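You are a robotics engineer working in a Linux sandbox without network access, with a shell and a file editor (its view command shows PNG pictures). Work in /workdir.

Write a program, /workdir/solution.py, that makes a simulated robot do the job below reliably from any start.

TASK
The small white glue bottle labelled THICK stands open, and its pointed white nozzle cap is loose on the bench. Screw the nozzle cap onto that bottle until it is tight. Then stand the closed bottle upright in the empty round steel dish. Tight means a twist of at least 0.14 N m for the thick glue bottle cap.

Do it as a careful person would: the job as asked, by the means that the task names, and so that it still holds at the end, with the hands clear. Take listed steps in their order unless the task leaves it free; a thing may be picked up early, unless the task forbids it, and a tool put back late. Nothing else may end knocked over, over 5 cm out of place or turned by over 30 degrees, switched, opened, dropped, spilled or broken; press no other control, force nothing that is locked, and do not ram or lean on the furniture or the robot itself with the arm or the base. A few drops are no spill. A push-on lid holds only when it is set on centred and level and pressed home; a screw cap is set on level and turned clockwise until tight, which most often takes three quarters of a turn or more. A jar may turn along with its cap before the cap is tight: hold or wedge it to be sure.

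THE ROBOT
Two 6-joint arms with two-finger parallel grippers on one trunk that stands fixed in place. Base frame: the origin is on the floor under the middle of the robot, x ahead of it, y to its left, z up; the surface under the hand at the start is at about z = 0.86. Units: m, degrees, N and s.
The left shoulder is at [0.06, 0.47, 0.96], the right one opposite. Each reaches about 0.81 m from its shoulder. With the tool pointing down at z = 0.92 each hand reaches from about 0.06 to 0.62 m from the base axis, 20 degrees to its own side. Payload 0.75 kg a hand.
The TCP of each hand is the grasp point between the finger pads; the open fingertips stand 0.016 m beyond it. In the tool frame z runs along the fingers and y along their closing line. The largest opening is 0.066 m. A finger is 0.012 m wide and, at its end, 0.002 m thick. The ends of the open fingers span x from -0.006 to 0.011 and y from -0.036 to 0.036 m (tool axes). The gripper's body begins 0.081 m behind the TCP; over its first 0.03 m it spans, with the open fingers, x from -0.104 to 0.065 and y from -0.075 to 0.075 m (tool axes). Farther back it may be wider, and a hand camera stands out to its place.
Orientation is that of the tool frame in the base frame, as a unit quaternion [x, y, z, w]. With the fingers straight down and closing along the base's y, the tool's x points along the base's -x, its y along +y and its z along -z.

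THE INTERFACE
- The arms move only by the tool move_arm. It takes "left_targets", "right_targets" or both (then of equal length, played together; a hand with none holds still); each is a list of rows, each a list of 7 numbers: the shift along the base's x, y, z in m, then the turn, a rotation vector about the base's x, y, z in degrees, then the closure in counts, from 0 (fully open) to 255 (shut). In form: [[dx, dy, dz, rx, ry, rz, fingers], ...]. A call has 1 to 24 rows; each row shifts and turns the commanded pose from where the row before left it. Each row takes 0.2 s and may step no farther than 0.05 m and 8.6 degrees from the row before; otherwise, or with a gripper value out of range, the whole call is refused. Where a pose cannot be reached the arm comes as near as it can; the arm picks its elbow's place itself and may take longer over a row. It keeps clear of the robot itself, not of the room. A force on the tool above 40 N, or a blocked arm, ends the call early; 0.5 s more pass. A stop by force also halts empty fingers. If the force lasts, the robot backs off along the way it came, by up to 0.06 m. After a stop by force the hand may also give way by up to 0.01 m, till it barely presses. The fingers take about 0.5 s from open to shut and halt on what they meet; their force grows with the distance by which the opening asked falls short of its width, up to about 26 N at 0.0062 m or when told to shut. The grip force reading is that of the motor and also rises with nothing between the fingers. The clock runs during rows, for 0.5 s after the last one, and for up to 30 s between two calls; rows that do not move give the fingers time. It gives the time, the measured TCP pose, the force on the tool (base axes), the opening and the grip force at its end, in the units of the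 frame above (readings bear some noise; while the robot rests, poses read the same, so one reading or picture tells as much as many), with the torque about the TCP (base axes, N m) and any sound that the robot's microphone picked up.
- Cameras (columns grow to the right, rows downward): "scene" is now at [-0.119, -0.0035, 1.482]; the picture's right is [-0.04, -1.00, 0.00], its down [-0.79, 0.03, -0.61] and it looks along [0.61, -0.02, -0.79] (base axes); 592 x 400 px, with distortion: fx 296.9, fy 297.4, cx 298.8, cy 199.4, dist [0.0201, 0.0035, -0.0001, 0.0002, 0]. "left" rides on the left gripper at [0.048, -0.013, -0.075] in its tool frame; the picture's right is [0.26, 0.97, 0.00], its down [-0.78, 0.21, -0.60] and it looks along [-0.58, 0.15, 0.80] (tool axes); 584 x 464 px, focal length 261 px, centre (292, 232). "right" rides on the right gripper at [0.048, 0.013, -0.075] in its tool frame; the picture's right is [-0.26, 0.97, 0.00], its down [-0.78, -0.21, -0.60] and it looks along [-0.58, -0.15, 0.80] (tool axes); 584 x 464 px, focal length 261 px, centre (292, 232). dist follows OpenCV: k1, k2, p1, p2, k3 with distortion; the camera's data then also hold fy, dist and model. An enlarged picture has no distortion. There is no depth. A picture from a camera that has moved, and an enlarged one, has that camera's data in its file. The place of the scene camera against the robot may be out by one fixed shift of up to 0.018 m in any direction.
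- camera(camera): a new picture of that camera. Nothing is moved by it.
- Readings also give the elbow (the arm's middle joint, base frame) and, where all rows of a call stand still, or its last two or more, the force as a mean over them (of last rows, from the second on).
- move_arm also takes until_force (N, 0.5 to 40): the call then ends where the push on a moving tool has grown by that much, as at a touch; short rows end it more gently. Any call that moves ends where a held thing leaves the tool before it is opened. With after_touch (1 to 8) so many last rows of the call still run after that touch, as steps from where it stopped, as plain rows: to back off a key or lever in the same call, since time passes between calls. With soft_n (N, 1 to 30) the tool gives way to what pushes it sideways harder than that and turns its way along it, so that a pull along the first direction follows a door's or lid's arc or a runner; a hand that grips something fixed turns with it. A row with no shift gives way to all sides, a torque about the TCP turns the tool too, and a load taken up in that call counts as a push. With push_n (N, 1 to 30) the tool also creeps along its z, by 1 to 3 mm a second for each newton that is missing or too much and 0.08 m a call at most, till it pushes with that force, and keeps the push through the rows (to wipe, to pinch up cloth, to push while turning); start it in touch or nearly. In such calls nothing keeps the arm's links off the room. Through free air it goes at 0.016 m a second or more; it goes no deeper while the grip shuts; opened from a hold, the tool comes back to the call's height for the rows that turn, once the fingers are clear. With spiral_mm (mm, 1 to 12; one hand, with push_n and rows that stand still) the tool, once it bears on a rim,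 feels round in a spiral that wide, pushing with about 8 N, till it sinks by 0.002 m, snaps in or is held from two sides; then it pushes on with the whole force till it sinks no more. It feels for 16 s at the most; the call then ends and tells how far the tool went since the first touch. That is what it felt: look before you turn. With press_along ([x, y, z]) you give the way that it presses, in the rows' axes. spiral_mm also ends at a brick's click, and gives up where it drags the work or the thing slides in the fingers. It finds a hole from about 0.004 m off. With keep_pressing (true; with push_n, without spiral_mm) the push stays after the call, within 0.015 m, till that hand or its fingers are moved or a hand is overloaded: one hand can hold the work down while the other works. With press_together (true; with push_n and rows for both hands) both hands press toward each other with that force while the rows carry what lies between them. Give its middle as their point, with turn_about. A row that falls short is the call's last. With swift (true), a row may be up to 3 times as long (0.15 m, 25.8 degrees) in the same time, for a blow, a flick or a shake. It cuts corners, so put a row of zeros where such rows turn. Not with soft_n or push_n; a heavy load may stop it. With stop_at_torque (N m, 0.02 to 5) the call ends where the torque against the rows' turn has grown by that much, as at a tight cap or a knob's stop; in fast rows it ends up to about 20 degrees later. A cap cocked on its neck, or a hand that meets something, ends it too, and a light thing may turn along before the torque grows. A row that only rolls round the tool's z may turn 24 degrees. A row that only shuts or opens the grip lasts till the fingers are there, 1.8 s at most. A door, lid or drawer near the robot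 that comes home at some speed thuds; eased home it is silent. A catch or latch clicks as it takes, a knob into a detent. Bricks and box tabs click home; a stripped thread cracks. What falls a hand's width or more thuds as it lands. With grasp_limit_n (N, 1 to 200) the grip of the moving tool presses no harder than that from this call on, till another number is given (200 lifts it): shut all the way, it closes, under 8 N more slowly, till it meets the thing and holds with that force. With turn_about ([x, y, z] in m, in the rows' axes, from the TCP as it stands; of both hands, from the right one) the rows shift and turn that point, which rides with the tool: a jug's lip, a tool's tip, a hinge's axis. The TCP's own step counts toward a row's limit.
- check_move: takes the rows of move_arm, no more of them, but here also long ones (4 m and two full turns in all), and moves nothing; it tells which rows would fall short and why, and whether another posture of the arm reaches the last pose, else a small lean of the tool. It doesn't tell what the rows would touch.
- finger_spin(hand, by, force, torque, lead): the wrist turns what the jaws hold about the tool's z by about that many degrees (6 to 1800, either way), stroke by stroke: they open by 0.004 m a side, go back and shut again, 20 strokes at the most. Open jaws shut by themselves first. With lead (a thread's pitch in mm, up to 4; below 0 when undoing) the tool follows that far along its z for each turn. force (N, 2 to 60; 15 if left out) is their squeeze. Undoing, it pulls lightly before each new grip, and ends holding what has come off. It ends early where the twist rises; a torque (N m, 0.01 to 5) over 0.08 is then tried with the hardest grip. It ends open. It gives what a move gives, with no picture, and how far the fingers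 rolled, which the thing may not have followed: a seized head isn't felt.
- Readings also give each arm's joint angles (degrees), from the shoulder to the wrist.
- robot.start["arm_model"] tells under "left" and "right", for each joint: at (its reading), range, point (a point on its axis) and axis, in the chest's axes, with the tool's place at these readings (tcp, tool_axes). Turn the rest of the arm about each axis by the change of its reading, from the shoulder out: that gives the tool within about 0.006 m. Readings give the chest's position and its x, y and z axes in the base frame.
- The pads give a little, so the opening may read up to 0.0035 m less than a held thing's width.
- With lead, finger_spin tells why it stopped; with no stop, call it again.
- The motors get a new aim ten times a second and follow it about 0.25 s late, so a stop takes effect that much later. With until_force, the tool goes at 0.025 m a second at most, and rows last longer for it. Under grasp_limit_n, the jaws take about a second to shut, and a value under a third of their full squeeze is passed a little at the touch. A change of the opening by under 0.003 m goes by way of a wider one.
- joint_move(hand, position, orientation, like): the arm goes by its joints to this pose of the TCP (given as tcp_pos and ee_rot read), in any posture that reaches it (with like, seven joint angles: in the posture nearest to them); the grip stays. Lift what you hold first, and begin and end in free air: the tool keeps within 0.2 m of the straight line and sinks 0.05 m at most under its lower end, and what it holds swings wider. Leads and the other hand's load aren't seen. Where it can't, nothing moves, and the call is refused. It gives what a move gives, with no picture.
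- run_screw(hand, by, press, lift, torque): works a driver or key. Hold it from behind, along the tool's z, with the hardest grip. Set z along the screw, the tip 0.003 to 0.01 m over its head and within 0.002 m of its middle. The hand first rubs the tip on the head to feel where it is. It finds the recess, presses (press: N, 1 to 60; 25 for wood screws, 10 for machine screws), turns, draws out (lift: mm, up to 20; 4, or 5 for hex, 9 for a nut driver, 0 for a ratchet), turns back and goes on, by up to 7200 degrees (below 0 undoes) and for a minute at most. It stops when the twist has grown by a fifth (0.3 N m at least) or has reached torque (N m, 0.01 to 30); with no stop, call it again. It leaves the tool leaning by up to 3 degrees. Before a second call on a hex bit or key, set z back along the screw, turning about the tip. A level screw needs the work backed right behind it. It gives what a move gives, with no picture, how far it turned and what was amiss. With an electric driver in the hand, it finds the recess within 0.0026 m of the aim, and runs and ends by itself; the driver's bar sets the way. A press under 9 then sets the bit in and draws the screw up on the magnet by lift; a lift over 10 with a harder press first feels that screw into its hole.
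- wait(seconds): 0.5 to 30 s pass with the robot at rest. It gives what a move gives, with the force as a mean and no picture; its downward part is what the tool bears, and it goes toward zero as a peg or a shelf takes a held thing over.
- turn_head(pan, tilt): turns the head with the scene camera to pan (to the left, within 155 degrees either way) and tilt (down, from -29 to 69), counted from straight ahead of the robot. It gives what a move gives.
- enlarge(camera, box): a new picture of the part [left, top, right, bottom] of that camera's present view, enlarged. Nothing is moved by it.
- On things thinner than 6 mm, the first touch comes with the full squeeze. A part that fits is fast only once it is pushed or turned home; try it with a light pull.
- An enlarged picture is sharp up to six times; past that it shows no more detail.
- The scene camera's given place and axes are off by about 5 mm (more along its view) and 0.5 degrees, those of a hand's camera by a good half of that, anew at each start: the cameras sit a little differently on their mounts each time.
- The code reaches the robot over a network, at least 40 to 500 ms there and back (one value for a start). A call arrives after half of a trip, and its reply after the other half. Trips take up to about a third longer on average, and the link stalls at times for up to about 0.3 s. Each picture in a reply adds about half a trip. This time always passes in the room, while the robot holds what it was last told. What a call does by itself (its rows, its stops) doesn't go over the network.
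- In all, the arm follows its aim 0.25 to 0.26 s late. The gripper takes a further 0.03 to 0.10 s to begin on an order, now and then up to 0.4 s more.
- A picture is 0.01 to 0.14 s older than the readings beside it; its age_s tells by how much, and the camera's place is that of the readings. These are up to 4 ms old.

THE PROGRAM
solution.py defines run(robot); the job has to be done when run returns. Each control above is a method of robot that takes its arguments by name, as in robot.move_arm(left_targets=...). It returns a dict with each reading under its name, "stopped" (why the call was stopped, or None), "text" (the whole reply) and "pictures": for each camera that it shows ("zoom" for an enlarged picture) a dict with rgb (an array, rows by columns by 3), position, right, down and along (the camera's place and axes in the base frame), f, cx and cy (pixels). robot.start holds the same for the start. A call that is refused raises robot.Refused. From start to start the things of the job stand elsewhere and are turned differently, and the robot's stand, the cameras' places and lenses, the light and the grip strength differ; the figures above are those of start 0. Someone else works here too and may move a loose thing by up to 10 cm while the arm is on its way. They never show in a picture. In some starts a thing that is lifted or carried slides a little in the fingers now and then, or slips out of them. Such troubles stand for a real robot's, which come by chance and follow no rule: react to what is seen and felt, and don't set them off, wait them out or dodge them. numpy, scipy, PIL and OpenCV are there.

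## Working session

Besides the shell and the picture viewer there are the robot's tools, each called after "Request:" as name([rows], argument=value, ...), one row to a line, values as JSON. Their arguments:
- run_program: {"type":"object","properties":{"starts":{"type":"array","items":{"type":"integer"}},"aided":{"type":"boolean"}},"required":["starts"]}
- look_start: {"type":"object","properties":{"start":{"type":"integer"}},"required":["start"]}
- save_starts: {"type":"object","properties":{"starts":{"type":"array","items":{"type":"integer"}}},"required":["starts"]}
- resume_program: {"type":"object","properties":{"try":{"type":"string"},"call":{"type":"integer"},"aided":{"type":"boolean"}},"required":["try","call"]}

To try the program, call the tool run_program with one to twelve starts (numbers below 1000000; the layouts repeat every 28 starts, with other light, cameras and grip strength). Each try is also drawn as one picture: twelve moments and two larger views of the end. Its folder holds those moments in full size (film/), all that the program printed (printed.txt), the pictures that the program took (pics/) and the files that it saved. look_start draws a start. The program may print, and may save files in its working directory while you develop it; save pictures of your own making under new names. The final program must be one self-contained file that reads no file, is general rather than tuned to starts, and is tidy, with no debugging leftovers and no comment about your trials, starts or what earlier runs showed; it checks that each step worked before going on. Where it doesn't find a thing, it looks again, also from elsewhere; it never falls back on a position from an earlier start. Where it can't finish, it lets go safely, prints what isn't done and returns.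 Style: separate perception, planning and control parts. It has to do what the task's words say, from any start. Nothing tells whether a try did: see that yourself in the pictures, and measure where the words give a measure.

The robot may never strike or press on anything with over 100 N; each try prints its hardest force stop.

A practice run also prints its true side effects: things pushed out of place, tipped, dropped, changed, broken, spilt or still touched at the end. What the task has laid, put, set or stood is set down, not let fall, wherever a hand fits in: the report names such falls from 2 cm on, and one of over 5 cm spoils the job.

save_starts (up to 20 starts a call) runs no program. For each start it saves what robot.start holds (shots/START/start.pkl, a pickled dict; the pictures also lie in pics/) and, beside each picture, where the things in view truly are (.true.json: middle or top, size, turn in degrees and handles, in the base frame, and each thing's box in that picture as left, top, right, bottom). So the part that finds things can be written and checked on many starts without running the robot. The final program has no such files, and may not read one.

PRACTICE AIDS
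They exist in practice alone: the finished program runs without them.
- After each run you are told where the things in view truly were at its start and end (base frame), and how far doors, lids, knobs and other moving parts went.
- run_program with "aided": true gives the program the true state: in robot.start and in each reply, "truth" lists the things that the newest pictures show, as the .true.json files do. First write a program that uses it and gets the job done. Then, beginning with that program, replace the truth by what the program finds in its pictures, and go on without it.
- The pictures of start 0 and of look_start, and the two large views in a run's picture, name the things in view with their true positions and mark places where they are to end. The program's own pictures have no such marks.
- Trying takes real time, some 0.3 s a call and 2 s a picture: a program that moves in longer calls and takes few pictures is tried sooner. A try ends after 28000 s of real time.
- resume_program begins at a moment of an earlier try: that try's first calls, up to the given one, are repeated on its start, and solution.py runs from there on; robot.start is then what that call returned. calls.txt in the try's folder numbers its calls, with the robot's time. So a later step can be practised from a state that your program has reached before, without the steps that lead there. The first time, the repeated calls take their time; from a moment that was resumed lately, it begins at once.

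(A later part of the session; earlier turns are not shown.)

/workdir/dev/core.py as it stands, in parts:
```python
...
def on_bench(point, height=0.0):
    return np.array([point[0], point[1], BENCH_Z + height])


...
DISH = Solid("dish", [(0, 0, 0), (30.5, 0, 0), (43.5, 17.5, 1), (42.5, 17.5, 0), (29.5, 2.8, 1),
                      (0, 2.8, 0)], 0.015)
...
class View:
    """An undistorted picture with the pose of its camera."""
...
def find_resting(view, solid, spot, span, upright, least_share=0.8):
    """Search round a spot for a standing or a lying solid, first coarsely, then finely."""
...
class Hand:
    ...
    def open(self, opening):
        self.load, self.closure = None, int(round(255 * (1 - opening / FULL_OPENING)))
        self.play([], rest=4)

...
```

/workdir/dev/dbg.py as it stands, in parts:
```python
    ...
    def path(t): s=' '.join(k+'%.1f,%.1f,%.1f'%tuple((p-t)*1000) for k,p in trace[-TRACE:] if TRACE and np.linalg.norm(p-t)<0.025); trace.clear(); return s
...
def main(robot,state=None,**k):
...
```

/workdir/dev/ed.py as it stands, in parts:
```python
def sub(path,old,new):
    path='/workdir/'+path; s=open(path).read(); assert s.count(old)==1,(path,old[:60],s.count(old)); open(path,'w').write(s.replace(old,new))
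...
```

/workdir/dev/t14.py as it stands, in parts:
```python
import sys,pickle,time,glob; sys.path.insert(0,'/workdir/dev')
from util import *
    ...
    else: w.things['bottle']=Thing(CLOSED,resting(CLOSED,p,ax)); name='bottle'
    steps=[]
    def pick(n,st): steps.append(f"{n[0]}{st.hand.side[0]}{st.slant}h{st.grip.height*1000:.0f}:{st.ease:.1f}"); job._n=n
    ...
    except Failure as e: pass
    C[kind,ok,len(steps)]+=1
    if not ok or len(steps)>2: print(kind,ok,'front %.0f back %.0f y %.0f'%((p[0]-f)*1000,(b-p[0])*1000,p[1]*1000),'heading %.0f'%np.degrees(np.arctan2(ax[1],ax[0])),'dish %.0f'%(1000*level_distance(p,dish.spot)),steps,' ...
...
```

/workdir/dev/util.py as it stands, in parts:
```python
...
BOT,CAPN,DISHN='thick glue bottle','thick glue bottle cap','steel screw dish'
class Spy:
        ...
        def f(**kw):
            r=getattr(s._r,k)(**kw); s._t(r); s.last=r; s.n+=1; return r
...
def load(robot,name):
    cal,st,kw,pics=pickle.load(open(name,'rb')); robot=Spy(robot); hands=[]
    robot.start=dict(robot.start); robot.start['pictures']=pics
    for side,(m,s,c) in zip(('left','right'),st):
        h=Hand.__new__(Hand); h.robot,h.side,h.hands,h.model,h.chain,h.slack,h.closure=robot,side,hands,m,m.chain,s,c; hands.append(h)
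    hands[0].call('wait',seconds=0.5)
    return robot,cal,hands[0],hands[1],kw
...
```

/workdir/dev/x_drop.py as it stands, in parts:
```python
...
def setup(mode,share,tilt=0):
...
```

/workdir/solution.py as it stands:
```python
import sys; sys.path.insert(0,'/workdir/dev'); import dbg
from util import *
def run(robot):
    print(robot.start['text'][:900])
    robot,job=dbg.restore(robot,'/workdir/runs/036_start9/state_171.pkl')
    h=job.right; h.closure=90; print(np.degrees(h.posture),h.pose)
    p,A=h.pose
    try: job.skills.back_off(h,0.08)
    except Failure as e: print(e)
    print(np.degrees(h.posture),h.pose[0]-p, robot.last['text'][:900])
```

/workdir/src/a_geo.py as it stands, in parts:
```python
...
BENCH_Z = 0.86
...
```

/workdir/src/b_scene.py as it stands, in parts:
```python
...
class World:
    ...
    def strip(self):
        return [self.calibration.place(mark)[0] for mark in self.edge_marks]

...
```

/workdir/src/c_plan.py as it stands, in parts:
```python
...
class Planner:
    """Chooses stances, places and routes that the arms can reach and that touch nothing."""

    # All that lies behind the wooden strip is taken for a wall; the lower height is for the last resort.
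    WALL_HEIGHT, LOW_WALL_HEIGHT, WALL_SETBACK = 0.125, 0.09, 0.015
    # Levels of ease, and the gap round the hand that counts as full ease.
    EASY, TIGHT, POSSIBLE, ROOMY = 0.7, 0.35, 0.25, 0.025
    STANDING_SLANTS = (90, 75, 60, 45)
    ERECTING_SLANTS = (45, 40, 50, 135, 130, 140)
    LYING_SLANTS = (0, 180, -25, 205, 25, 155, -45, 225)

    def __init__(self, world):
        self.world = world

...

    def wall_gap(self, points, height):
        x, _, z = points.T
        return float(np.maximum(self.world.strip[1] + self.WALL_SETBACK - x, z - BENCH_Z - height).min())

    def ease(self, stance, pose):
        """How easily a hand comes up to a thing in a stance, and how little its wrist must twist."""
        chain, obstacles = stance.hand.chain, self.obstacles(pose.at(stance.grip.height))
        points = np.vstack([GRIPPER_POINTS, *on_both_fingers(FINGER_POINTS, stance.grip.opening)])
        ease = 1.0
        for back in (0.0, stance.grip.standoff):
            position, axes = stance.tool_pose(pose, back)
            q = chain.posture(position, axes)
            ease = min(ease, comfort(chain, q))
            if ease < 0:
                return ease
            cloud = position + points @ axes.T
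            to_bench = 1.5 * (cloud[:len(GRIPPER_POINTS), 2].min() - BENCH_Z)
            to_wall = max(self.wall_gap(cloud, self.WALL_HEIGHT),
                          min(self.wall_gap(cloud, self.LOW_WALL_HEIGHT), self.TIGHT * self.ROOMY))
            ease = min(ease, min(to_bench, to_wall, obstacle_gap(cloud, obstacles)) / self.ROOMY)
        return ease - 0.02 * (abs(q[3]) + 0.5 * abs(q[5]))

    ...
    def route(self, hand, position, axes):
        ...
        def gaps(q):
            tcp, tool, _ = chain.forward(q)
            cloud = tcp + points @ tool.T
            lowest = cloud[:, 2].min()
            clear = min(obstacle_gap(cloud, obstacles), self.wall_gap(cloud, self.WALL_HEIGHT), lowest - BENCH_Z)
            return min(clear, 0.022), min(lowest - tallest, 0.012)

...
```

```bash
cd /workdir; cat > /tmp/e4.py <<'E'
import sys; sys.path.insert(0,'/workdir/dev')
from ed import *
A,B,C,D,E='src/a_geo.py','src/b_scene.py','src/c_plan.py','src/d_ctrl.py','src/e_job.py'
sub(C,'''    # All that lies behind the wooden strip is taken for a wall; the lower height is for the last resort.
    WALL_HEIGHT, LOW_WALL_HEIGHT, WALL_SETBACK = 0.125, 0.09, 0.015
''','''    # All that lies behind the wooden strip is taken for a wall (setback, height): a generous one,
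    # and a bare one for when nothing else will do.
    WALL, BARE_WALL = (0.015, 0.125), (0.032, 0.09)
''')
sub(C,'''    def wall_gap(self, points, height):
        x, _, z = points.T
        return float(np.maximum(self.world.strip[1] + self.WALL_SETBACK - x, z - BENCH_Z - height).min())
''','''    def wall_gap(self, points, wall):
        setback, height = wall
        return np.maximum(self.world.strip[1] + setback - points[:, 0], points[:, 2] - BENCH_Z - height).min()
''')
sub(C,'''            to_wall = max(self.wall_gap(cloud, self.WALL_HEIGHT),
                          min(self.wall_gap(cloud, self.LOW_WALL_HEIGHT), self.TIGHT * self.ROOMY))
''','''            to_wall = max(self.wall_gap(cloud, self.WALL),
                          min(self.wall_gap(cloud, self.BARE_WALL), self.TIGHT * self.ROOMY))
''')
sub(C,'self.wall_gap(cloud, self.WALL_HEIGHT), lowest','self.wall_gap(cloud, self.WALL), lowest')
E
python3 /tmp/e4.py && python3 dev/build.py && cat >> dev/t14.py <<'E'
E
sed -i 's/^    steps=\[\]$/    steps=[]\n    if len(sys.argv)>3 and abs(p[1]*1000-float(sys.argv[3]))>0.6: continue/' dev/t14.py; sed -i 's/^    C\[kind,ok,len(steps)\]+=1/    C[kind,ok,len(steps)]+=1\n    if len(sys.argv)>3:\n        print({k:(t.pose.foot,t.pose.axis) for k,t in w.things.items()},w.strip); th=w.things[name]; sp=job.planner.working_spots(job.right,th); print(len(sp),[(h.side,s,round(job.planner.best_stance(h,GRIPS[th.solid][0],s,th.pose).ease,2)) for h in job.hands for s in Planner.LYING_SLANTS],next(job.planner.erectable_poses(job.hands,th,sp),None))/' dev/t14.py; python3 dev/t14.py 1 60 -60
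```

```text
{'dish': (array([0.46, 0.11, 0.86]), array([0., 0., 1.])), 'cap': (array([ 0.5 , -0.07,  0.87]), array([-0.64,  0.77,  0.  ])), 'bottle': (array([ 0.39, -0.16,  0.86]), array([0., 0., 1.]))} [np.float64(0.3003301920105702), np.float64(0.5932087087555443)]
184 [('left', 0, -1.0), ('left', 180, -1.0), ('left', -25, -1.0), ('left', 205, -1.0), ('left', 25, -1.0), ('left', 155, -1.0), ('left', -45, -1.0), ('left', 225, -1.0), ('right', 0, np.float64(-0.08)), ('right', 180, np.float64(-0.07)), ('right', -25, -1.0), ('right', 205, -1.0), ('right', 25, -1.0), ('right', 155, -1.0), ('right', -45, np.float64(-0.09)), ('right', 225, np.float64(-0.12))] Pose(foot=array([ 0.38, -0.07,  0.87]), axis=array([0.5 , 0.87, 0.  ]))
cap False front 189 back 104 y -60 heading 130 dish 171 ['br75h33:1.0'] 8.5 s
[(('cap', False, 1), 1)]
```

```bash
cd /workdir; cat >> dev/x_drop.py <<'E'
def random(robot):
    rng=np.random.default_rng(int(robot.start['pictures']['scene']['rgb'].sum()))
    mode=rng.choice(['cap','cap','closed_r','closed_r','closed_l','closed_dish']); a=(rng.uniform(.3,1),rng.choice([0,20,-20,25,-25]))
    dbg.log('MODE',mode,a); setup(mode,*a)
    if rng.random()<0.7: setup('open',rng.uniform(.3,1),rng.choice([0,25,-25]))
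E
cat > dev/drops.py <<'E'
import sys; sys.path.insert(0,'/workdir/dev'); import dbg, x_drop
def run(robot): x_drop.random(robot); dbg.main(robot)
E
cp dev/drops.py solution.py; python3 - <<'E'
import sys,pickle,glob; sys.path.insert(0,'/workdir/dev')
from util import *
# scene search with the new dish profile, on the saved starts
import json
for s in range(0,20,2):
    st=pickle.load(open(f'/workdir/shots/{s}/start.pkl','rb')); pic=st['pictures']['scene']; v=View(pic)
    t=[t for t in json.load(open(glob.glob(f'/workdir/shots/{s}/pics/*scene.true.json')[0])) if t['name']==DISHN]
    if t: f=find_resting(v,DISH,on_bench(t[0]['centre']),0.04,True); print(s,'%.2f'%f.match,(f.spot-t[0]['centre'])[:2]*1000,end=' | ')
E
```

```text
Traceback (most recent call last):
  File "<stdin>", line 7, in <module>
TypeError: string indices must be integers, not 'str'
```

Request:
run_program(starts=[0,1,2,4,7,13,16,18,19,33,39,40], aided=true)

```text
start 0: the program ran to its end; ended at 286 s after 229 calls; force stops 0; side effects: none; picture: runs/038_start0/film.png
truly, at the start (base frame, m): thick glue bottle middle [0.504, -0.012, 0.889], turned -3.0 degrees; screw dish top [0.405, -0.066, 0.862], turned -66.0 degrees; steel screw dish middle [0.405, -0.066, 0.869], turned -66.0 degrees; thick glue bottle cap middle [0.4, -0.18, 0.881], turned -90.0 degrees; green battery middle [0.56, -0.185, 0.887], turned -90.0 degrees; black spare pickup middle [0.59, -0.26, 0.873], turned -90.0 degrees; pickup selector switch middle [0.65, 0.266, 0.967], turned to -0.0 degrees (shut -22.0, open 22.0); bass thumbwheel middle [0.711, 0.062, 0.971], turned to 0.0 degrees (shut 0.0, open 360.0)
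truly, at the end (base frame, m): thick glue bottle middle [0.407, -0.066, 0.893], turned 133.0 degrees; screw dish top [0.405, -0.066, 0.862], turned -66.0 degrees; pickup screw middle [0.56, 0.472, 0.865], turned -90.0 degrees; pickup screw middle [0.56, 0.442, 0.865], turned -90.0 degrees; guitar bridge middle [0.595, 0.435, 0.869], turned -10.0 degrees; felt oil pad middle [0.585, 0.63, 0.877], turned -90.0 degrees; black spare pickup middle [0.59, -0.26, 0.873], turned -90.0 degrees; soldering iron middle [0.691, -0.385, 0.904], turned 0.0 degrees; green buffing compound bar middle [0.653, 0.382, 0.871], turned -84.0 degrees; pickup selector switch middle [0.65, 0.266, 0.967], turned to -0.0 degrees (shut -22.0, open 22.0); soldering iron cord middle [0.66, -0.525, 0.868]; green battery middle [0.56, -0.185, 0.887], turned -90.0 degrees; old toothbrush middle [0.665, 0.53, 0.871], turned -88.0 degrees; thick glue bottle cap middle [0.407, -0.066, 0.935], turned 115.0 degrees; soldering iron stand middle [0.68, -0.385, 0.889], turned -90.0 degrees
truly, parts that move: pickup selector switch turns from -22 (shut) to 22 (open) degrees: -0 at the start, -0 to -0 on the way, -0 at the end; bass thumbwheel turns from 0 (shut) to 360 (open) degrees: 0 at the start, 0 to 0 on the way, 0 at the end; tailpiece turns from 0 (shut) to 110 (open) degrees: -0 at the start, -0 to -0 on the way, -0 at the end; treble thumbwheel turns from 0 (shut) to 360 (open) degrees: 0 at the start, 0 to 0 on the way, 0 at the end; neck volume knob turns from 0 (shut) to 300 (open) degrees: 0 at the start, 0 to 0 on the way, 0 at the end; neck tone knob turns from 0 (shut) to 300 (open) degrees: 0 at the start, 0 to 0 on the way, 0 at the end; top tool chest drawer slides from 0 (shut) to 375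 (open) mm: 0 at the start, 0 to 0 on the way, 0 at the end
Beginning anew: the closed bottle slipped out of the right hand.
The cap is turned to a twist of 0.26 N m.
Done: the bottle is closed tight and stands in the dish.
calls 229 real 489 s cpu 21

start 1: the program ran to its end; ended at 385 s after 269 calls; force stops 0; side effects: none; picture: runs/038_start1/film.png
truly, at the start (base frame, m): thick glue bottle middle [0.442, -0.179, 0.889], turned -81.0 degrees; screw dish top [0.403, 0.254, 0.862], turned -43.0 degrees; thick glue bottle cap middle [0.4, -0.13, 0.881], turned -90.0 degrees; steel screw dish middle [0.403, 0.254, 0.869], turned -43.0 degrees; green battery middle [0.56, -0.135, 0.887], turned -90.0 degrees; black spare pickup middle [0.59, -0.21, 0.873], turned -90.0 degrees; soldering iron middle [0.691, -0.335, 0.904], turned 0.0 degrees
truly, at the end (base frame, m): thick glue bottle middle [0.404, 0.254, 0.893], turned 78.0 degrees; screw dish top [0.403, 0.255, 0.862], turned -43.0 degrees; thick glue bottle cap middle [0.404, 0.254, 0.935], turned 171.0 degrees; steel screw dish middle [0.403, 0.255, 0.869], turned -43.0 degrees; pickup screw middle [0.56, 0.492, 0.865], turned -90.0 degrees; pickup screw middle [0.56, 0.522, 0.865], turned -90.0 degrees; guitar bridge middle [0.595, 0.485, 0.869], turned -10.0 degrees; felt oil pad middle [0.585, 0.68, 0.877], turned -90.0 degrees; pickup selector switch middle [0.65, 0.316, 0.967], turned to -0.0 degrees (shut -22.0, open 22.0); green buffing compound bar middle [0.653, 0.432, 0.871], turned -84.0 degrees; soldering iron cord middle [0.66, -0.475, 0.868]; soldering iron middle [0.691, -0.335, 0.904], turned 0.0 degrees; old toothbrush middle [0.665, 0.58, 0.871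], turned -88.0 degrees; black spare pickup middle [0.59, -0.21, 0.873], turned -90.0 degrees
truly, parts that move: pickup selector switch turns from -22 (shut) to 22 (open) degrees: -0 at the start, -0 to -0 on the way, -0 at the end; tailpiece turns from 0 (shut) to 110 (open) degrees: -0 at the start, -0 to -0 on the way, -0 at the end; bass thumbwheel turns from 0 (shut) to 360 (open) degrees: 0 at the start, 0 to 0 on the way, 0 at the end; top tool chest drawer slides from 0 (shut) to 375 (open) mm: 0 at the start, 0 to 0 on the way, 0 at the end; treble thumbwheel turns from 0 (shut) to 360 (open) degrees: 0 at the start, 0 to 0 on the way, 0 at the end; neck volume knob turns from 0 (shut) to 300 (open) degrees: 0 at the start, 0 to 0 on the way, 0 at the end
Beginning anew: the closed bottle slipped out of the right hand.
The cap is turned to a twist of 0.24 N m.
Done: the bottle is closed tight and stands in the dish.
calls 269 real 650 s cpu 53

start 2: the program ran to its end; ended at 388 s after 137 calls; force stops 0; side effects: thick glue/cap tipped; picture: runs/038_start2/film.png
truly, at the start (base frame, m): thick glue bottle middle [0.46, -0.136, 0.889], turned -176.0 degrees; screw dish top [0.396, -0.025, 0.862], turned 80.0 degrees; steel screw dish middle [0.396, -0.025, 0.869], turned 80.0 degrees; thick glue bottle cap middle [0.4, -0.13, 0.881], turned -90.0 degrees; black spare pickup middle [0.59, -0.21, 0.873], turned -90.0 degrees; green battery middle [0.56, -0.135, 0.887], turned -90.0 degrees; soldering iron middle [0.691, -0.335, 0.904], turned 0.0 degrees; soldering iron stand middle [0.68, -0.335, 0.889], turned -90.0 degrees; soldering iron cord middle [0.66, -0.475, 0.868]; black test probe middle [0.715, -0.258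, 0.868], turned 180.0 degrees; red test probe middle [0.721, -0.236, 0.868], turned 180.0 degrees; bass thumbwheel middle [0.711, 0.112, 0.971], turned to 0.0 degrees (shut 0.0, open 360.0)
truly, at the end (base frame, m): thick glue bottle middle [0.406, -0.239, 0.889], turned 75.0 degrees; screw dish top [0.396, -0.025, 0.862], turned 80.0 degrees; pickup screw middle [0.56, 0.491, 0.865], turned -90.0 degrees; pickup screw middle [0.56, 0.521, 0.865], turned -90.0 degrees; guitar bridge middle [0.595, 0.485, 0.869], turned -10.0 degrees; pickup selector switch middle [0.65, 0.316, 0.967], turned to -0.0 degrees (shut -22.0, open 22.0); green buffing compound bar middle [0.653, 0.432, 0.871], turned -84.0 degrees; felt oil pad middle [0.585, 0.68, 0.877], turned -90.0 degrees; soldering iron cord middle [0.66, -0.475, 0.868]; old toothbrush middle [0.665, 0.58, 0.871], turned -88.0 degrees; soldering iron middle [0.691, -0.335, 0.904], turned 0.0 degrees; thick glue bottle cap middle [0.438, -0.097, 0.869], turned 96.0 degrees; black spare pickup middle [0.59, -0.21, 0.873], turned -90.0 degrees
truly, parts that move: bass thumbwheel turns from 0 (shut) to 360 (open) degrees: 0 at the start, 0 to 0 on the way, 0 at the end; pickup selector switch turns from -22 (shut) to 22 (open) degrees: -0 at the start, -0 to -0 on the way, -0 at the end; tailpiece turns from 0 (shut) to 110 (open) degrees: -0 at the start, -0 to -0 on the way, -0 at the end; top tool chest drawer slides from 0 (shut) to 375 (open) mm: 0 at the start, 0 to 0 on the way, 0 at the end
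Beginning anew: the cap slipped out of the right hand.
Beginning anew: the bottle slipped out of the right hand.
Beginning anew: no hand can move the cap.
Beginning anew: no hand can move the cap.
Beginning anew: no hand can move the cap.
Beginning anew: no hand can move the cap.
Beginning anew: no hand can move the cap.
Beginning anew: no hand can move the cap.
Beginning anew: no hand can move the cap.
Beginning anew: no hand can move the cap.
Beginning anew: no hand can move the cap.
Beginning anew: no hand can move the cap.
Beginning anew: no hand can move the cap.
Beginning anew: no hand can move the cap.
Beginning anew: no hand can move the cap.
Beginning anew: no hand can move the cap.
Beginning anew: no hand can move the cap.
Beginning anew: no hand can move the cap.
Beginning anew: no hand can move the cap.
Not done: the cap is not tight and the bottle is not in the dish.
calls 137 real 748 s cpu 218

start 4: the program ran to its end; ended at 649 s after 355 calls; force stops 0; side effects: none; picture: runs/038_start4/film.png
truly, at the start (base frame, m): thick glue bottle middle [0.322, 0.048, 0.889], turned -170.0 degrees; screw dish top [0.384, 0.222, 0.862], turned 94.0 degrees; thick glue bottle cap middle [0.4, -0.13, 0.881], turned -90.0 degrees; steel screw dish middle [0.384, 0.222, 0.869], turned 94.0 degrees; green battery middle [0.56, -0.135, 0.887], turned -90.0 degrees; pickup selector switch middle [0.65, 0.316, 0.967], turned to -0.0 degrees (shut -22.0, open 22.0); black spare pickup middle [0.59, -0.21, 0.873], turned -90.0 degrees; bass thumbwheel middle [0.711, 0.112, 0.971], turned to 0.0 degrees (shut 0.0, open 360.0)
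truly, at the end (base frame, m): thick glue bottle middle [0.382, 0.22, 0.893], turned 159.0 degrees; screw dish top [0.384, 0.222, 0.862], turned 94.0 degrees; thick glue bottle cap middle [0.382, 0.22, 0.935], turned -174.0 degrees; steel screw dish middle [0.384, 0.222, 0.869], turned 94.0 degrees; pickup screw middle [0.56, 0.491, 0.865], turned -90.0 degrees; pickup screw middle [0.56, 0.521, 0.865], turned -90.0 degrees; guitar bridge middle [0.595, 0.485, 0.869], turned -10.0 degrees; pickup selector switch middle [0.65, 0.316, 0.967], turned to -0.0 degrees (shut -22.0, open 22.0); felt oil pad middle [0.585, 0.68, 0.877], turned -90.0 degrees; green buffing compound bar middle [0.653, 0.432, 0.871], turned -84.0 degrees; soldering iron cord middle [0.66, -0.475, 0.868]; soldering iron middle [0.691, -0.335, 0.904], turned 0.0 degrees; old toothbrush middle [0.665, 0.58, 0.871], turned -88.0 degrees; black spare pickup middle [0.59, -0.21, 0.873], turned -90.0 degrees
truly, parts that move: pickup selector switch turns from -22 (shut) to 22 (open) degrees: -0 at the start, -0 to -0 on the way, -0 at the end; bass thumbwheel turns from 0 (shut) to 360 (open) degrees: 0 at the start, 0 to 0 on the way, 0 at the end; tailpiece turns from 0 (shut) to 110 (open) degrees: -0 at the start, -0 to -0 on the way, -0 at the end; treble thumbwheel turns from 0 (shut) to 360 (open) degrees: 0 at the start, 0 to 0 on the way, 0 at the end; neck volume knob turns from 0 (shut) to 300 (open) degrees: 0 at the start, 0 to 0 on the way, 0 at the end; top tool chest drawer slides from 0 (shut) to 375 (open) mm: 0 at the start, 0 to 0 on the way, 0 at the end
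Beginning anew: the bottle slipped out of the right hand.
Beginning anew: the bottle has been moved.
Beginning anew: the closed bottle slipped out of the right hand.
The cap is turned to a twist of 0.28 N m.
Done: the bottle is closed tight and stands in the dish.
calls 355 real 1061 s cpu 139

start 7: the program ran to its end; ended at 482 s after 299 calls; force stops 0; side effects: none; picture: runs/038_start7/film.png
truly, at the start (base frame, m): thick glue bottle middle [0.368, -0.004, 0.889], turned -3.0 degrees; screw dish top [0.379, 0.109, 0.862], turned -152.0 degrees; thick glue bottle cap middle [0.35, -0.13, 0.881], turned -90.0 degrees; steel screw dish middle [0.379, 0.109, 0.869], turned -152.0 degrees; green battery middle [0.51, -0.135, 0.887], turned -90.0 degrees; black spare pickup middle [0.54, -0.21, 0.873], turned -90.0 degrees; pickup selector switch middle [0.6, 0.316, 0.967], turned to -0.0 degrees (shut -22.0, open 22.0); bass thumbwheel middle [0.661, 0.112, 0.971], turned to 0.0 degrees (shut 0.0, open 360.0); soldering iron middle [0.641, -0.335, 0.904], turned 0.0 degrees; tailpiece middle [0.7, -0.01, 0.966], turned to -0.0 degrees (shut 0.0, open 110.0)
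truly, at the end (base frame, m): thick glue bottle middle [0.38, 0.108, 0.893], turned -78.0 degrees; screw dish top [0.379, 0.109, 0.862], turned -152.0 degrees; pickup screw middle [0.51, 0.491, 0.865], turned -90.0 degrees; pickup screw middle [0.51, 0.521, 0.865], turned -90.0 degrees; guitar bridge middle [0.545, 0.485, 0.869], turned -10.0 degrees; felt oil pad middle [0.535, 0.68, 0.877], turned -90.0 degrees; pickup selector switch middle [0.6, 0.316, 0.967], turned to -0.0 degrees (shut -22.0, open 22.0); green buffing compound bar middle [0.603, 0.432, 0.871], turned -84.0 degrees; thick glue bottle cap middle [0.38, 0.108, 0.935], turned -180.0 degrees; soldering iron cord middle [0.61, -0.475, 0.868]; soldering iron middle [0.641, -0.335, 0.904], turned 0.0 degrees; steel screw dish middle [0.379, 0.109, 0.869], turned -152.0 degrees; old toothbrush middle [0.615, 0.58, 0.871], turned -88.0 degrees; black spare pickup middle [0.54, -0.21, 0.873], turned -90.0 degrees
truly, parts that move: pickup selector switch turns from -22 (shut) to 22 (open) degrees: -0 at the start, -0 to -0 on the way, -0 at the end; bass thumbwheel turns from 0 (shut) to 360 (open) degrees: 0 at the start, 0 to 0 on the way, 0 at the end; tailpiece turns from 0 (shut) to 110 (open) degrees: -0 at the start, -0 to -0 on the way, -0 at the end; treble thumbwheel turns from 0 (shut) to 360 (open) degrees: 0 at the start, 0 to 0 on the way, 0 at the end; top tool chest drawer slides from 0 (shut) to 375 (open) mm: 0 at the start, 0 to 0 on the way, 0 at the end; neck volume knob turns from 0 (shut) to 300 (open) degrees: 0 at the start, 0 to 0 on the way, 0 at the end
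Beginning anew: the bottle slipped out of the right hand.
Beginning anew: the closed bottle slipped out of the right hand.
The cap is turned to a twist of 0.29 N m.
Done: the bottle is closed tight and stands in the dish.
calls 299 real 762 s cpu 73

start 13: the program ran to its end; ended at 420 s after 262 calls; force stops 0; side effects: none; picture: runs/038_start13/film.png
truly, at the start (base frame, m): thick glue bottle middle [0.263, 0.031, 0.889], turned 10.0 degrees; screw dish top [0.372, 0.296, 0.862], turned 119.0 degrees; thick glue bottle cap middle [0.35, -0.08, 0.881], turned -90.0 degrees; steel screw dish middle [0.372, 0.296, 0.869], turned 119.0 degrees; green battery middle [0.51, -0.085, 0.887], turned -90.0 degrees; black spare pickup middle [0.54, -0.16, 0.873], turned -90.0 degrees; pickup selector switch middle [0.6, 0.366, 0.967], turned to -0.0 degrees (shut -22.0, open 22.0); bass thumbwheel middle [0.661, 0.162, 0.971], turned to 0.0 degrees (shut 0.0, open 360.0); soldering iron middle [0.641, -0.285, 0.904], turned 0.0 degrees; tailpiece middle [0.7, 0.04, 0.966], turned to -0.0 degrees (shut 0.0, open 110.0); soldering iron stand middle [0.63, -0.285, 0.889], turned -90.0 degrees
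truly, at the end (base frame, m): thick glue bottle middle [0.372, 0.295, 0.893], turned 78.0 degrees; screw dish top [0.372, 0.296, 0.862], turned 119.0 degrees; thick glue bottle cap middle [0.372, 0.295, 0.935], turned 166.0 degrees; steel screw dish middle [0.372, 0.296, 0.869], turned 119.0 degrees; pickup screw middle [0.51, 0.541, 0.865], turned -90.0 degrees; pickup screw middle [0.51, 0.571, 0.865], turned -90.0 degrees; guitar bridge middle [0.545, 0.535, 0.869], turned -10.0 degrees; pickup selector switch middle [0.6, 0.366, 0.967], turned to -0.0 degrees (shut -22.0, open 22.0); green buffing compound bar middle [0.603, 0.482, 0.871], turned -84.0 degrees; soldering iron cord middle [0.61, -0.425, 0.868]; felt oil pad middle [0.535, 0.73, 0.877], turned -90.0 degrees; spare volume pot middle [0.564, -0.675, 0.873], turned -90.0 degrees; soldering iron middle [0.641, -0.285, 0.904], turned 0.0 degrees
truly, parts that move: pickup selector switch turns from -22 (shut) to 22 (open) degrees: -0 at the start, -0 to -0 on the way, -0 at the end; bass thumbwheel turns from 0 (shut) to 360 (open) degrees: 0 at the start, 0 to 0 on the way, 0 at the end; tailpiece turns from 0 (shut) to 110 (open) degrees: -0 at the start, -0 to -0 on the way, -0 at the end; top tool chest drawer slides from 0 (shut) to 375 (open) mm: 0 at the start, 0 to 0 on the way, 0 at the end; treble thumbwheel turns from 0 (shut) to 360 (open) degrees: 0 at the start, 0 to 0 on the way, 0 at the end; neck volume knob turns from 0 (shut) to 300 (open) degrees: 0 at the start, 0 to 0 on the way, 0 at the end
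The cap is turned to a twist of 0.28 N m.
Beginning anew: the closed bottle slipped out of the left hand.
Done: the bottle is closed tight and stands in the dish.
calls 262 real 699 s cpu 59

start 16: the program ran to its end; ended at 404 s after 298 calls; force stops 0; side effects: none; picture: runs/038_start16/film.png
truly, at the start (base frame, m): thick glue bottle middle [0.401, -0.075, 0.889], turned -176.0 degrees; screw dish top [0.315, 0.068, 0.862], turned -175.0 degrees; steel screw dish middle [0.315, 0.068, 0.869], turned -175.0 degrees; thick glue bottle cap middle [0.35, -0.13, 0.881], turned -90.0 degrees; green battery middle [0.51, -0.135, 0.887], turned -90.0 degrees; black spare pickup middle [0.54, -0.21, 0.873], turned -90.0 degrees; bass thumbwheel middle [0.661, 0.112, 0.971], turned to 0.0 degrees (shut 0.0, open 360.0); soldering iron middle [0.641, -0.335, 0.904], turned 0.0 degrees; pickup selector switch middle [0.6, 0.316, 0.967], turned to -0.0 degrees (shut -22.0, open 22.0); soldering iron stand middle [0.63, -0.335, 0.889], turned -90.0 degrees
truly, at the end (base frame, m): thick glue bottle middle [0.315, 0.066, 0.893], turned -42.0 degrees; screw dish top [0.315, 0.068, 0.862], turned -175.0 degrees; pickup screw middle [0.51, 0.492, 0.865], turned -90.0 degrees; pickup screw middle [0.51, 0.522, 0.865], turned -90.0 degrees; guitar bridge middle [0.545, 0.485, 0.869], turned -10.0 degrees; felt oil pad middle [0.535, 0.68, 0.877], turned -90.0 degrees; pickup selector switch middle [0.6, 0.316, 0.967], turned to -0.0 degrees (shut -22.0, open 22.0); green buffing compound bar middle [0.603, 0.432, 0.871], turned -84.0 degrees; soldering iron cord middle [0.61, -0.475, 0.868]; soldering iron middle [0.641, -0.335, 0.904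], turned 0.0 degrees; thick glue bottle cap middle [0.315, 0.066, 0.935], turned -77.0 degrees; old toothbrush middle [0.615, 0.58, 0.871], turned -88.0 degrees; black spare pickup middle [0.54, -0.21, 0.873], turned -90.0 degrees
truly, parts that move: bass thumbwheel turns from 0 (shut) to 360 (open) degrees: 0 at the start, 0 to 0 on the way, 0 at the end; pickup selector switch turns from -22 (shut) to 22 (open) degrees: -0 at the start, -0 to -0 on the way, -0 at the end; tailpiece turns from 0 (shut) to 110 (open) degrees: -0 at the start, -0 to -0 on the way, -0 at the end; top tool chest drawer slides from 0 (shut) to 375 (open) mm: 0 at the start, 0 to 0 on the way, 0 at the end; treble thumbwheel turns from 0 (shut) to 360 (open) degrees: 0 at the start, 0 to 0 on the way, 0 at the end; neck volume knob turns from 0 (shut) to 300 (open) degrees: 0 at the start, 0 to 0 on the way, 0 at the end
Beginning anew: the cap slipped out of the right hand.
The cap is turned to a twist of 0.26 N m.
Done: the bottle is closed tight and stands in the dish.
calls 298 real 675 s cpu 50

start 18: the program ran to its end; ended at 1049 s after 579 calls; force stops 2, the hardest at 40 N; side effects: none; picture: runs/038_start18/film.png
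truly, at the start (base frame, m): thick glue bottle middle [0.541, -0.023, 0.889], turned -45.0 degrees; screw dish top [0.487, 0.073, 0.862], turned 28.0 degrees; thick glue bottle cap middle [0.45, -0.08, 0.881], turned -90.0 degrees; steel screw dish middle [0.487, 0.073, 0.869], turned 28.0 degrees; green battery middle [0.61, -0.085, 0.887], turned -90.0 degrees; black spare pickup middle [0.64, -0.16, 0.873], turned -90.0 degrees
truly, at the end (base frame, m): thick glue bottle middle [0.486, 0.073, 0.893], turned -38.0 degrees; screw dish top [0.484, 0.074, 0.862], turned 23.0 degrees; pickup screw middle [0.61, 0.541, 0.865], turned -90.0 degrees; pickup screw middle [0.61, 0.571, 0.865], turned -90.0 degrees; guitar bridge middle [0.645, 0.535, 0.869], turned -10.0 degrees; pickup selector switch middle [0.7, 0.366, 0.967], turned to -0.0 degrees (shut -22.0, open 22.0); green buffing compound bar middle [0.703, 0.482, 0.871], turned -84.0 degrees; soldering iron cord middle [0.71, -0.425, 0.868]; felt oil pad middle [0.635, 0.73, 0.877], turned -90.0 degrees; thick glue bottle cap middle [0.486, 0.073, 0.935], turned 40.0 degrees; spare volume pot middle [0.664, -0.675, 0.873], turned -90.0 degrees
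truly, parts that move: pickup selector switch turns from -22 (shut) to 22 (open) degrees: -0 at the start, -0 to -0 on the way, -0 at the end; tailpiece turns from 0 (shut) to 110 (open) degrees: -0 at the start, -0 to -0 on the way, -0 at the end; bass thumbwheel turns from 0 (shut) to 360 (open) degrees: 0 at the start, 0 to 0 on the way, 0 at the end; treble thumbwheel turns from 0 (shut) to 360 (open) degrees: 0 at the start, 0 to 0 on the way, 0 at the end; neck volume knob turns from 0 (shut) to 300 (open) degrees: 0 at the start, 0 to 0 on the way, 0 at the end; top tool chest drawer slides from 0 (shut) to 375 (open) mm: 0 at the start, 0 to 0 on the way, 0 at the end; second tool chest drawer slides from 0 (shut) to 375 (open) mm: 0 at the start, 0 to 0 on the way, 0 at the end; neck tone knob turns from 0 (shut) to 300 (open) degrees: 0 at the start, 0 to 0 on the way, 0 at the end
Beginning anew: the bottle has been moved.
Beginning anew: the bottle slipped out of the right hand.
The cap is turned to a twist of 0.25 N m.
Beginning anew: the closed bottle slipped out of the left hand.
Beginning anew: the left arm was stopped: stopped in row 7 (left hand): the force on the tool passed its limit at 40 N (the readings are from after the stop); the commanded pose is now the measured one.
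Beginning anew: the closed bottle slipped out of the left hand.
The cap is turned to a twist of 0.32 N m.
Done: the bottle is closed tight and stands in the dish.
calls 579 real 1550 s cpu 182

start 19: the program ran to its end; ended at 1815 s after 437 calls; force stops 0; side effects: thick glue tipped; thick glue is still touched; thick glue was dropped, not set down; picture: runs/038_start19/film.png
truly, at the start (base frame, m): thick glue bottle middle [0.42, 0.098, 0.889], turned 150.0 degrees; screw dish top [0.427, 0.244, 0.862], turned 130.0 degrees; thick glue bottle cap middle [0.4, -0.08, 0.881], turned -90.0 degrees; steel screw dish middle [0.427, 0.244, 0.869], turned 130.0 degrees; green battery middle [0.56, -0.085, 0.887], turned -90.0 degrees; black spare pickup middle [0.59, -0.16, 0.873], turned -90.0 degrees; pickup selector switch middle [0.65, 0.366, 0.967], turned to -0.0 degrees (shut -22.0, open 22.0)
truly, at the end (base frame, m): screw dish top [0.427, 0.244, 0.862], turned 130.0 degrees; steel screw dish middle [0.427, 0.244, 0.869], turned 130.0 degrees; pickup screw middle [0.56, 0.571, 0.865], turned -90.0 degrees; guitar bridge middle [0.595, 0.535, 0.869], turned -10.0 degrees; pickup selector switch middle [0.65, 0.366, 0.967], turned to -0.0 degrees (shut -22.0, open 22.0); green buffing compound bar middle [0.653, 0.482, 0.871], turned -84.0 degrees; soldering iron cord middle [0.66, -0.425, 0.868]; felt oil pad middle [0.585, 0.73, 0.877], turned -90.0 degrees; spare volume pot middle [0.614, -0.675, 0.873], turned -90.0 degrees; thick glue bottle cap middle [0.4, -0.08, 0.881], turned -90.0 degrees; soldering iron middle [0.691, -0.285, 0.904], turned 0.0 degrees
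truly, parts that move: pickup selector switch turns from -22 (shut) to 22 (open) degrees: -0 at the start, -0 to -0 on the way, -0 at the end; tailpiece turns from 0 (shut) to 110 (open) degrees: -0 at the start, -0 to -0 on the way, -0 at the end; bass thumbwheel turns from 0 (shut) to 360 (open) degrees: 0 at the start, 0 to 0 on the way, 0 at the end; treble thumbwheel turns from 0 (shut) to 360 (open) degrees: 0 at the start, 0 to 0 on the way, 0 at the end; top tool chest drawer slides from 0 (shut) to 375 (open) mm: 0 at the start, 0 to 0 on the way, 0 at the end; spare pot's shaft turns from 0 (shut) to 300 (open) degrees: 0 at the start, 0 to 0 on the way, 0 at the end
Beginning anew: the bottle slipped out of the right hand.
Beginning anew: not found: the bottle.
Beginning anew: not found: the bottle.
Beginning anew: not found: the bottle.
Beginning anew: not found: the bottle.
Beginning anew: not found: the bottle.
Beginning anew: not found: the bottle.
Beginning anew: not found: the bottle.
Beginning anew: not found: the bottle.
Beginning anew: not found: the bottle.
Beginning anew: not found: the bottle.
Beginning anew: not found: the bottle.
Beginning anew: not found: the bottle.
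Beginning anew: not found: the bottle.
Beginning anew: no hand can move the bottle.
Beginning anew: not found: the bottle.
Beginning anew: not found: the bottle.
Beginning anew: not found: the bottle.
Beginning anew: not found: the bottle.
Beginning anew: not found: the bottle.
Not done: the cap is not tight and the bottle is not in the dish.
calls 437 real 3222 s cpu 769

start 33: the program ran to its end; ended at 521 s after 334 calls; force stops 0; side effects: none; picture: runs/038_start33/film.png
truly, at the start (base frame, m): thick glue bottle middle [0.455, -0.139, 0.889], turned 171.0 degrees; screw dish top [0.367, 0.144, 0.862], turned 60.0 degrees; thick glue bottle cap middle [0.35, -0.13, 0.881], turned -90.0 degrees; steel screw dish middle [0.367, 0.144, 0.869], turned 60.0 degrees; green battery middle [0.51, -0.135, 0.887], turned -90.0 degrees; black spare pickup middle [0.54, -0.21, 0.873], turned -90.0 degrees; soldering iron middle [0.641, -0.335, 0.904], turned 0.0 degrees; soldering iron stand middle [0.63, -0.335, 0.889], turned -90.0 degrees; black test probe middle [0.665, -0.258, 0.868], turned 180.0 degrees; red test probe middle [0.671, -0.236, 0.868], turned 180.0 degrees; bass thumbwheel middle [0.661, 0.112, 0.971], turned to 0.0 degrees (shut 0.0, open 360.0); soldering iron cord middle [0.61, -0.475, 0.868]; tailpiece middle [0.7, -0.01, 0.966], turned to -0.0 degrees (shut 0.0, open 110.0); pickup selector switch middle [0.6, 0.316, 0.967], turned to -0.0 degrees (shut -22.0, open 22.0); brass wool pot middle [0.755, -0.305, 0.879], turned -90.0 degrees
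truly, at the end (base frame, m): thick glue bottle middle [0.368, 0.141, 0.893], turned 136.0 degrees; screw dish top [0.368, 0.144, 0.862], turned 60.0 degrees; pickup screw middle [0.51, 0.492, 0.865], turned -90.0 degrees; pickup screw middle [0.51, 0.522, 0.865], turned -90.0 degrees; guitar bridge middle [0.545, 0.485, 0.869], turned -10.0 degrees; thick glue bottle cap middle [0.368, 0.141, 0.935], turned -133.0 degrees; steel screw dish middle [0.368, 0.144, 0.869], turned 60.0 degrees; felt oil pad middle [0.535, 0.68, 0.877], turned -90.0 degrees; pickup selector switch middle [0.6, 0.316, 0.967], turned to -0.0 degrees (shut -22.0, open 22.0); green buffing compound bar middle [0.603, 0.432, 0.871], turned -84.0 degrees; soldering iron cord middle [0.61, -0.475, 0.868]; soldering iron middle [0.641, -0.335, 0.904], turned 0.0 degrees; old toothbrush middle [0.615, 0.58, 0.871], turned -88.0 degrees; black spare pickup middle [0.54, -0.21, 0.873], turned -90.0 degrees
truly, parts that move: bass thumbwheel turns from 0 (shut) to 360 (open) degrees: 0 at the start, 0 to 0 on the way, 0 at the end; tailpiece turns from 0 (shut) to 110 (open) degrees: -0 at the start, -0 to -0 on the way, -0 at the end; pickup selector switch turns from -22 (shut) to 22 (open) degrees: -0 at the start, -0 to -0 on the way, -0 at the end; treble thumbwheel turns from 0 (shut) to 360 (open) degrees: 0 at the start, 0 to 0 on the way, 0 at the end; top tool chest drawer slides from 0 (shut) to 375 (open) mm: 0 at the start, 0 to 0 on the way, 0 at the end; neck volume knob turns from 0 (shut) to 300 (open) degrees: 0 at the start, 0 to 0 on the way, 0 at the end
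Beginning anew: the bottle slipped out of the right hand.
Beginning anew: the cap slipped out of the right hand.
The cap is turned to a twist of 0.32 N m.
Done: the bottle is closed tight and stands in the dish.
calls 334 real 887 s cpu 117

start 39: the program ran to its end; ended at 366 s after 245 calls; force stops 0; side effects: none; picture: runs/038_start39/film.png
truly, at the start (base frame, m): thick glue bottle middle [0.405, -0.127, 0.889], turned -73.0 degrees; screw dish top [0.267, 0.115, 0.862], turned 100.0 degrees; thick glue bottle cap middle [0.35, -0.18, 0.881], turned -90.0 degrees; steel screw dish middle [0.267, 0.115, 0.869], turned 100.0 degrees; green battery middle [0.51, -0.185, 0.887], turned -90.0 degrees; black spare pickup middle [0.54, -0.26, 0.873], turned -90.0 degrees; soldering iron middle [0.641, -0.385, 0.904], turned 0.0 degrees; soldering iron stand middle [0.63, -0.385, 0.889], turned -90.0 degrees; black test probe middle [0.665, -0.308, 0.868], turned 180.0 degrees; red test probe middle [0.671, -0.286, 0.868], turned 180.0 degrees; pickup selector switch middle [0.6, 0.266, 0.967], turned to -0.0 degrees (shut -22.0, open 22.0); tailpiece middle [0.7, -0.06, 0.966], turned to -0.0 degrees (shut 0.0, open 110.0); bass thumbwheel middle [0.661, 0.062, 0.971], turned to 0.0 degrees (shut 0.0, open 360.0); soldering iron cord middle [0.61, -0.525, 0.868]
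truly, at the end (base frame, m): thick glue bottle middle [0.264, 0.112, 0.893], turned 82.0 degrees; screw dish top [0.262, 0.111, 0.862], turned 99.0 degrees; pickup screw middle [0.51, 0.472, 0.865], turned -90.0 degrees; pickup screw middle [0.51, 0.442, 0.865], turned -90.0 degrees; guitar bridge middle [0.545, 0.435, 0.869], turned -10.0 degrees; thick glue bottle cap middle [0.264, 0.112, 0.935], turned -110.0 degrees; felt oil pad middle [0.535, 0.63, 0.877], turned -90.0 degrees; steel screw dish middle [0.262, 0.111, 0.869], turned 99.0 degrees; black spare pickup middle [0.54, -0.26, 0.873], turned -90.0 degrees; soldering iron middle [0.641, -0.385, 0.904], turned 0.0 degrees; green buffing compound bar middle [0.603, 0.382, 0.871], turned -84.0 degrees; soldering iron cord middle [0.61, -0.525, 0.868]; pickup selector switch middle [0.6, 0.266, 0.967], turned to -0.0 degrees (shut -22.0, open 22.0); old toothbrush middle [0.615, 0.53, 0.871], turned -88.0 degrees; green battery middle [0.51, -0.185, 0.887], turned -90.0 degrees; soldering iron stand middle [0.63, -0.385, 0.889], turned -90.0 degrees
truly, parts that move: pickup selector switch turns from -22 (shut) to 22 (open) degrees: -0 at the start, -0 to -0 on the way, -0 at the end; tailpiece turns from 0 (shut) to 110 (open) degrees: -0 at the start, -0 to -0 on the way, -0 at the end; bass thumbwheel turns from 0 (shut) to 360 (open) degrees: 0 at the start, 0 to 0 on the way, 0 at the end; treble thumbwheel turns from 0 (shut) to 360 (open) degrees: 0 at the start, 0 to 0 on the way, 0 at the end; neck volume knob turns from 0 (shut) to 300 (open) degrees: 0 at the start, 0 to 0 on the way, 0 at the end; top tool chest drawer slides from 0 (shut) to 375 (open) mm: 0 at the start, 0 to 0 on the way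, 0 at the end
The cap is turned to a twist of 0.33 N m.
Beginning anew: the closed bottle slipped out of the right hand.
Beginning anew: the closed bottle slipped out of the right hand.
Done: the bottle is closed tight and stands in the dish.
calls 245 real 650 s cpu 82

start 40: the program ran to its end; ended at 573 s after 344 calls; force stops 0; side effects: none; picture: runs/038_start40/film.png
truly, at the start (base frame, m): thick glue bottle middle [0.517, -0.003, 0.889], turned 86.0 degrees; screw dish top [0.439, 0.199, 0.862], turned -120.0 degrees; thick glue bottle cap middle [0.45, -0.08, 0.881], turned -90.0 degrees; steel screw dish middle [0.439, 0.199, 0.869], turned -120.0 degrees; green battery middle [0.61, -0.085, 0.887], turned -90.0 degrees; black spare pickup middle [0.64, -0.16, 0.873], turned -90.0 degrees
truly, at the end (base frame, m): thick glue bottle middle [0.479, -0.226, 0.889], turned 9.0 degrees; screw dish top [0.439, 0.199, 0.862], turned -120.0 degrees; steel screw dish middle [0.439, 0.199, 0.869], turned -120.0 degrees; guitar bridge middle [0.645, 0.535, 0.869], turned -10.0 degrees; pickup selector switch middle [0.7, 0.366, 0.967], turned to -0.0 degrees (shut -22.0, open 22.0); soldering iron cord middle [0.71, -0.425, 0.868]; green buffing compound bar middle [0.703, 0.482, 0.871], turned -84.0 degrees; spare volume pot middle [0.664, -0.675, 0.873], turned -90.0 degrees; soldering iron middle [0.741, -0.285, 0.904], turned 0.0 degrees; thick glue bottle cap middle [0.436, -0.083, 0.881], turned -90.0 degrees; felt oil pad middle [0.635, 0.73, 0.877], turned -90.0 degrees; solder reel middle [0.727, -0.617, 0.877], turned -90.0 degrees; soldering iron stand middle [0.73, -0.285, 0.889], turned -90.0 degrees
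truly, parts that move: pickup selector switch turns from -22 (shut) to 22 (open) degrees: -0 at the start, -0 to -0 on the way, -0 at the end; tailpiece turns from 0 (shut) to 110 (open) degrees: -0 at the start, -0 to -0 on the way, -0 at the end; bass thumbwheel turns from 0 (shut) to 360 (open) degrees: 0 at the start, 0 to 0 on the way, 0 at the end; treble thumbwheel turns from 0 (shut) to 360 (open) degrees: 0 at the start, 0 to 0 on the way, 0 at the end; neck volume knob turns from 0 (shut) to 300 (open) degrees: 0 at the start, 0 to 0 on the way, 0 at the end; top tool chest drawer slides from 0 (shut) to 375 (open) mm: 0 at the start, 0 to 0 on the way, 0 at the end; second tool chest drawer slides from 0 (shut) to 375 (open) mm: 0 at the start, 0 to 0 on the way, 0 at the end
Beginning anew: the right camera does not show the bottle where it should be.
Beginning anew: the bottle is not where it was.
Beginning anew: the right camera does not show the bottle where it should be.
Beginning anew: the right camera does not show the bottle where it should be.
Beginning anew: the right camera does not show the bottle where it should be.
Beginning anew: the right camera does not show the bottle where it should be.
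Beginning anew: the right camera does not show the bottle where it should be.
Beginning anew: the bottle is not where it was.
Beginning anew: the right camera does not show the bottle where it should be.
Beginning anew: the right camera does not show the bottle where it should be.
Beginning anew: the cap slipped out of the right hand.
Beginning anew: the right camera does not show the cap where it should be.
Beginning anew: the right camera does not show the cap where it should be.
Beginning anew: the right camera does not show the cap where it should be.
Beginning anew: the right camera does not show the cap where it should be.
Beginning anew: the right camera does not show the cap where it should be.
Not done: the cap is not tight and the bottle is not in the dish.
calls 344 real 837 s cpu 96
```

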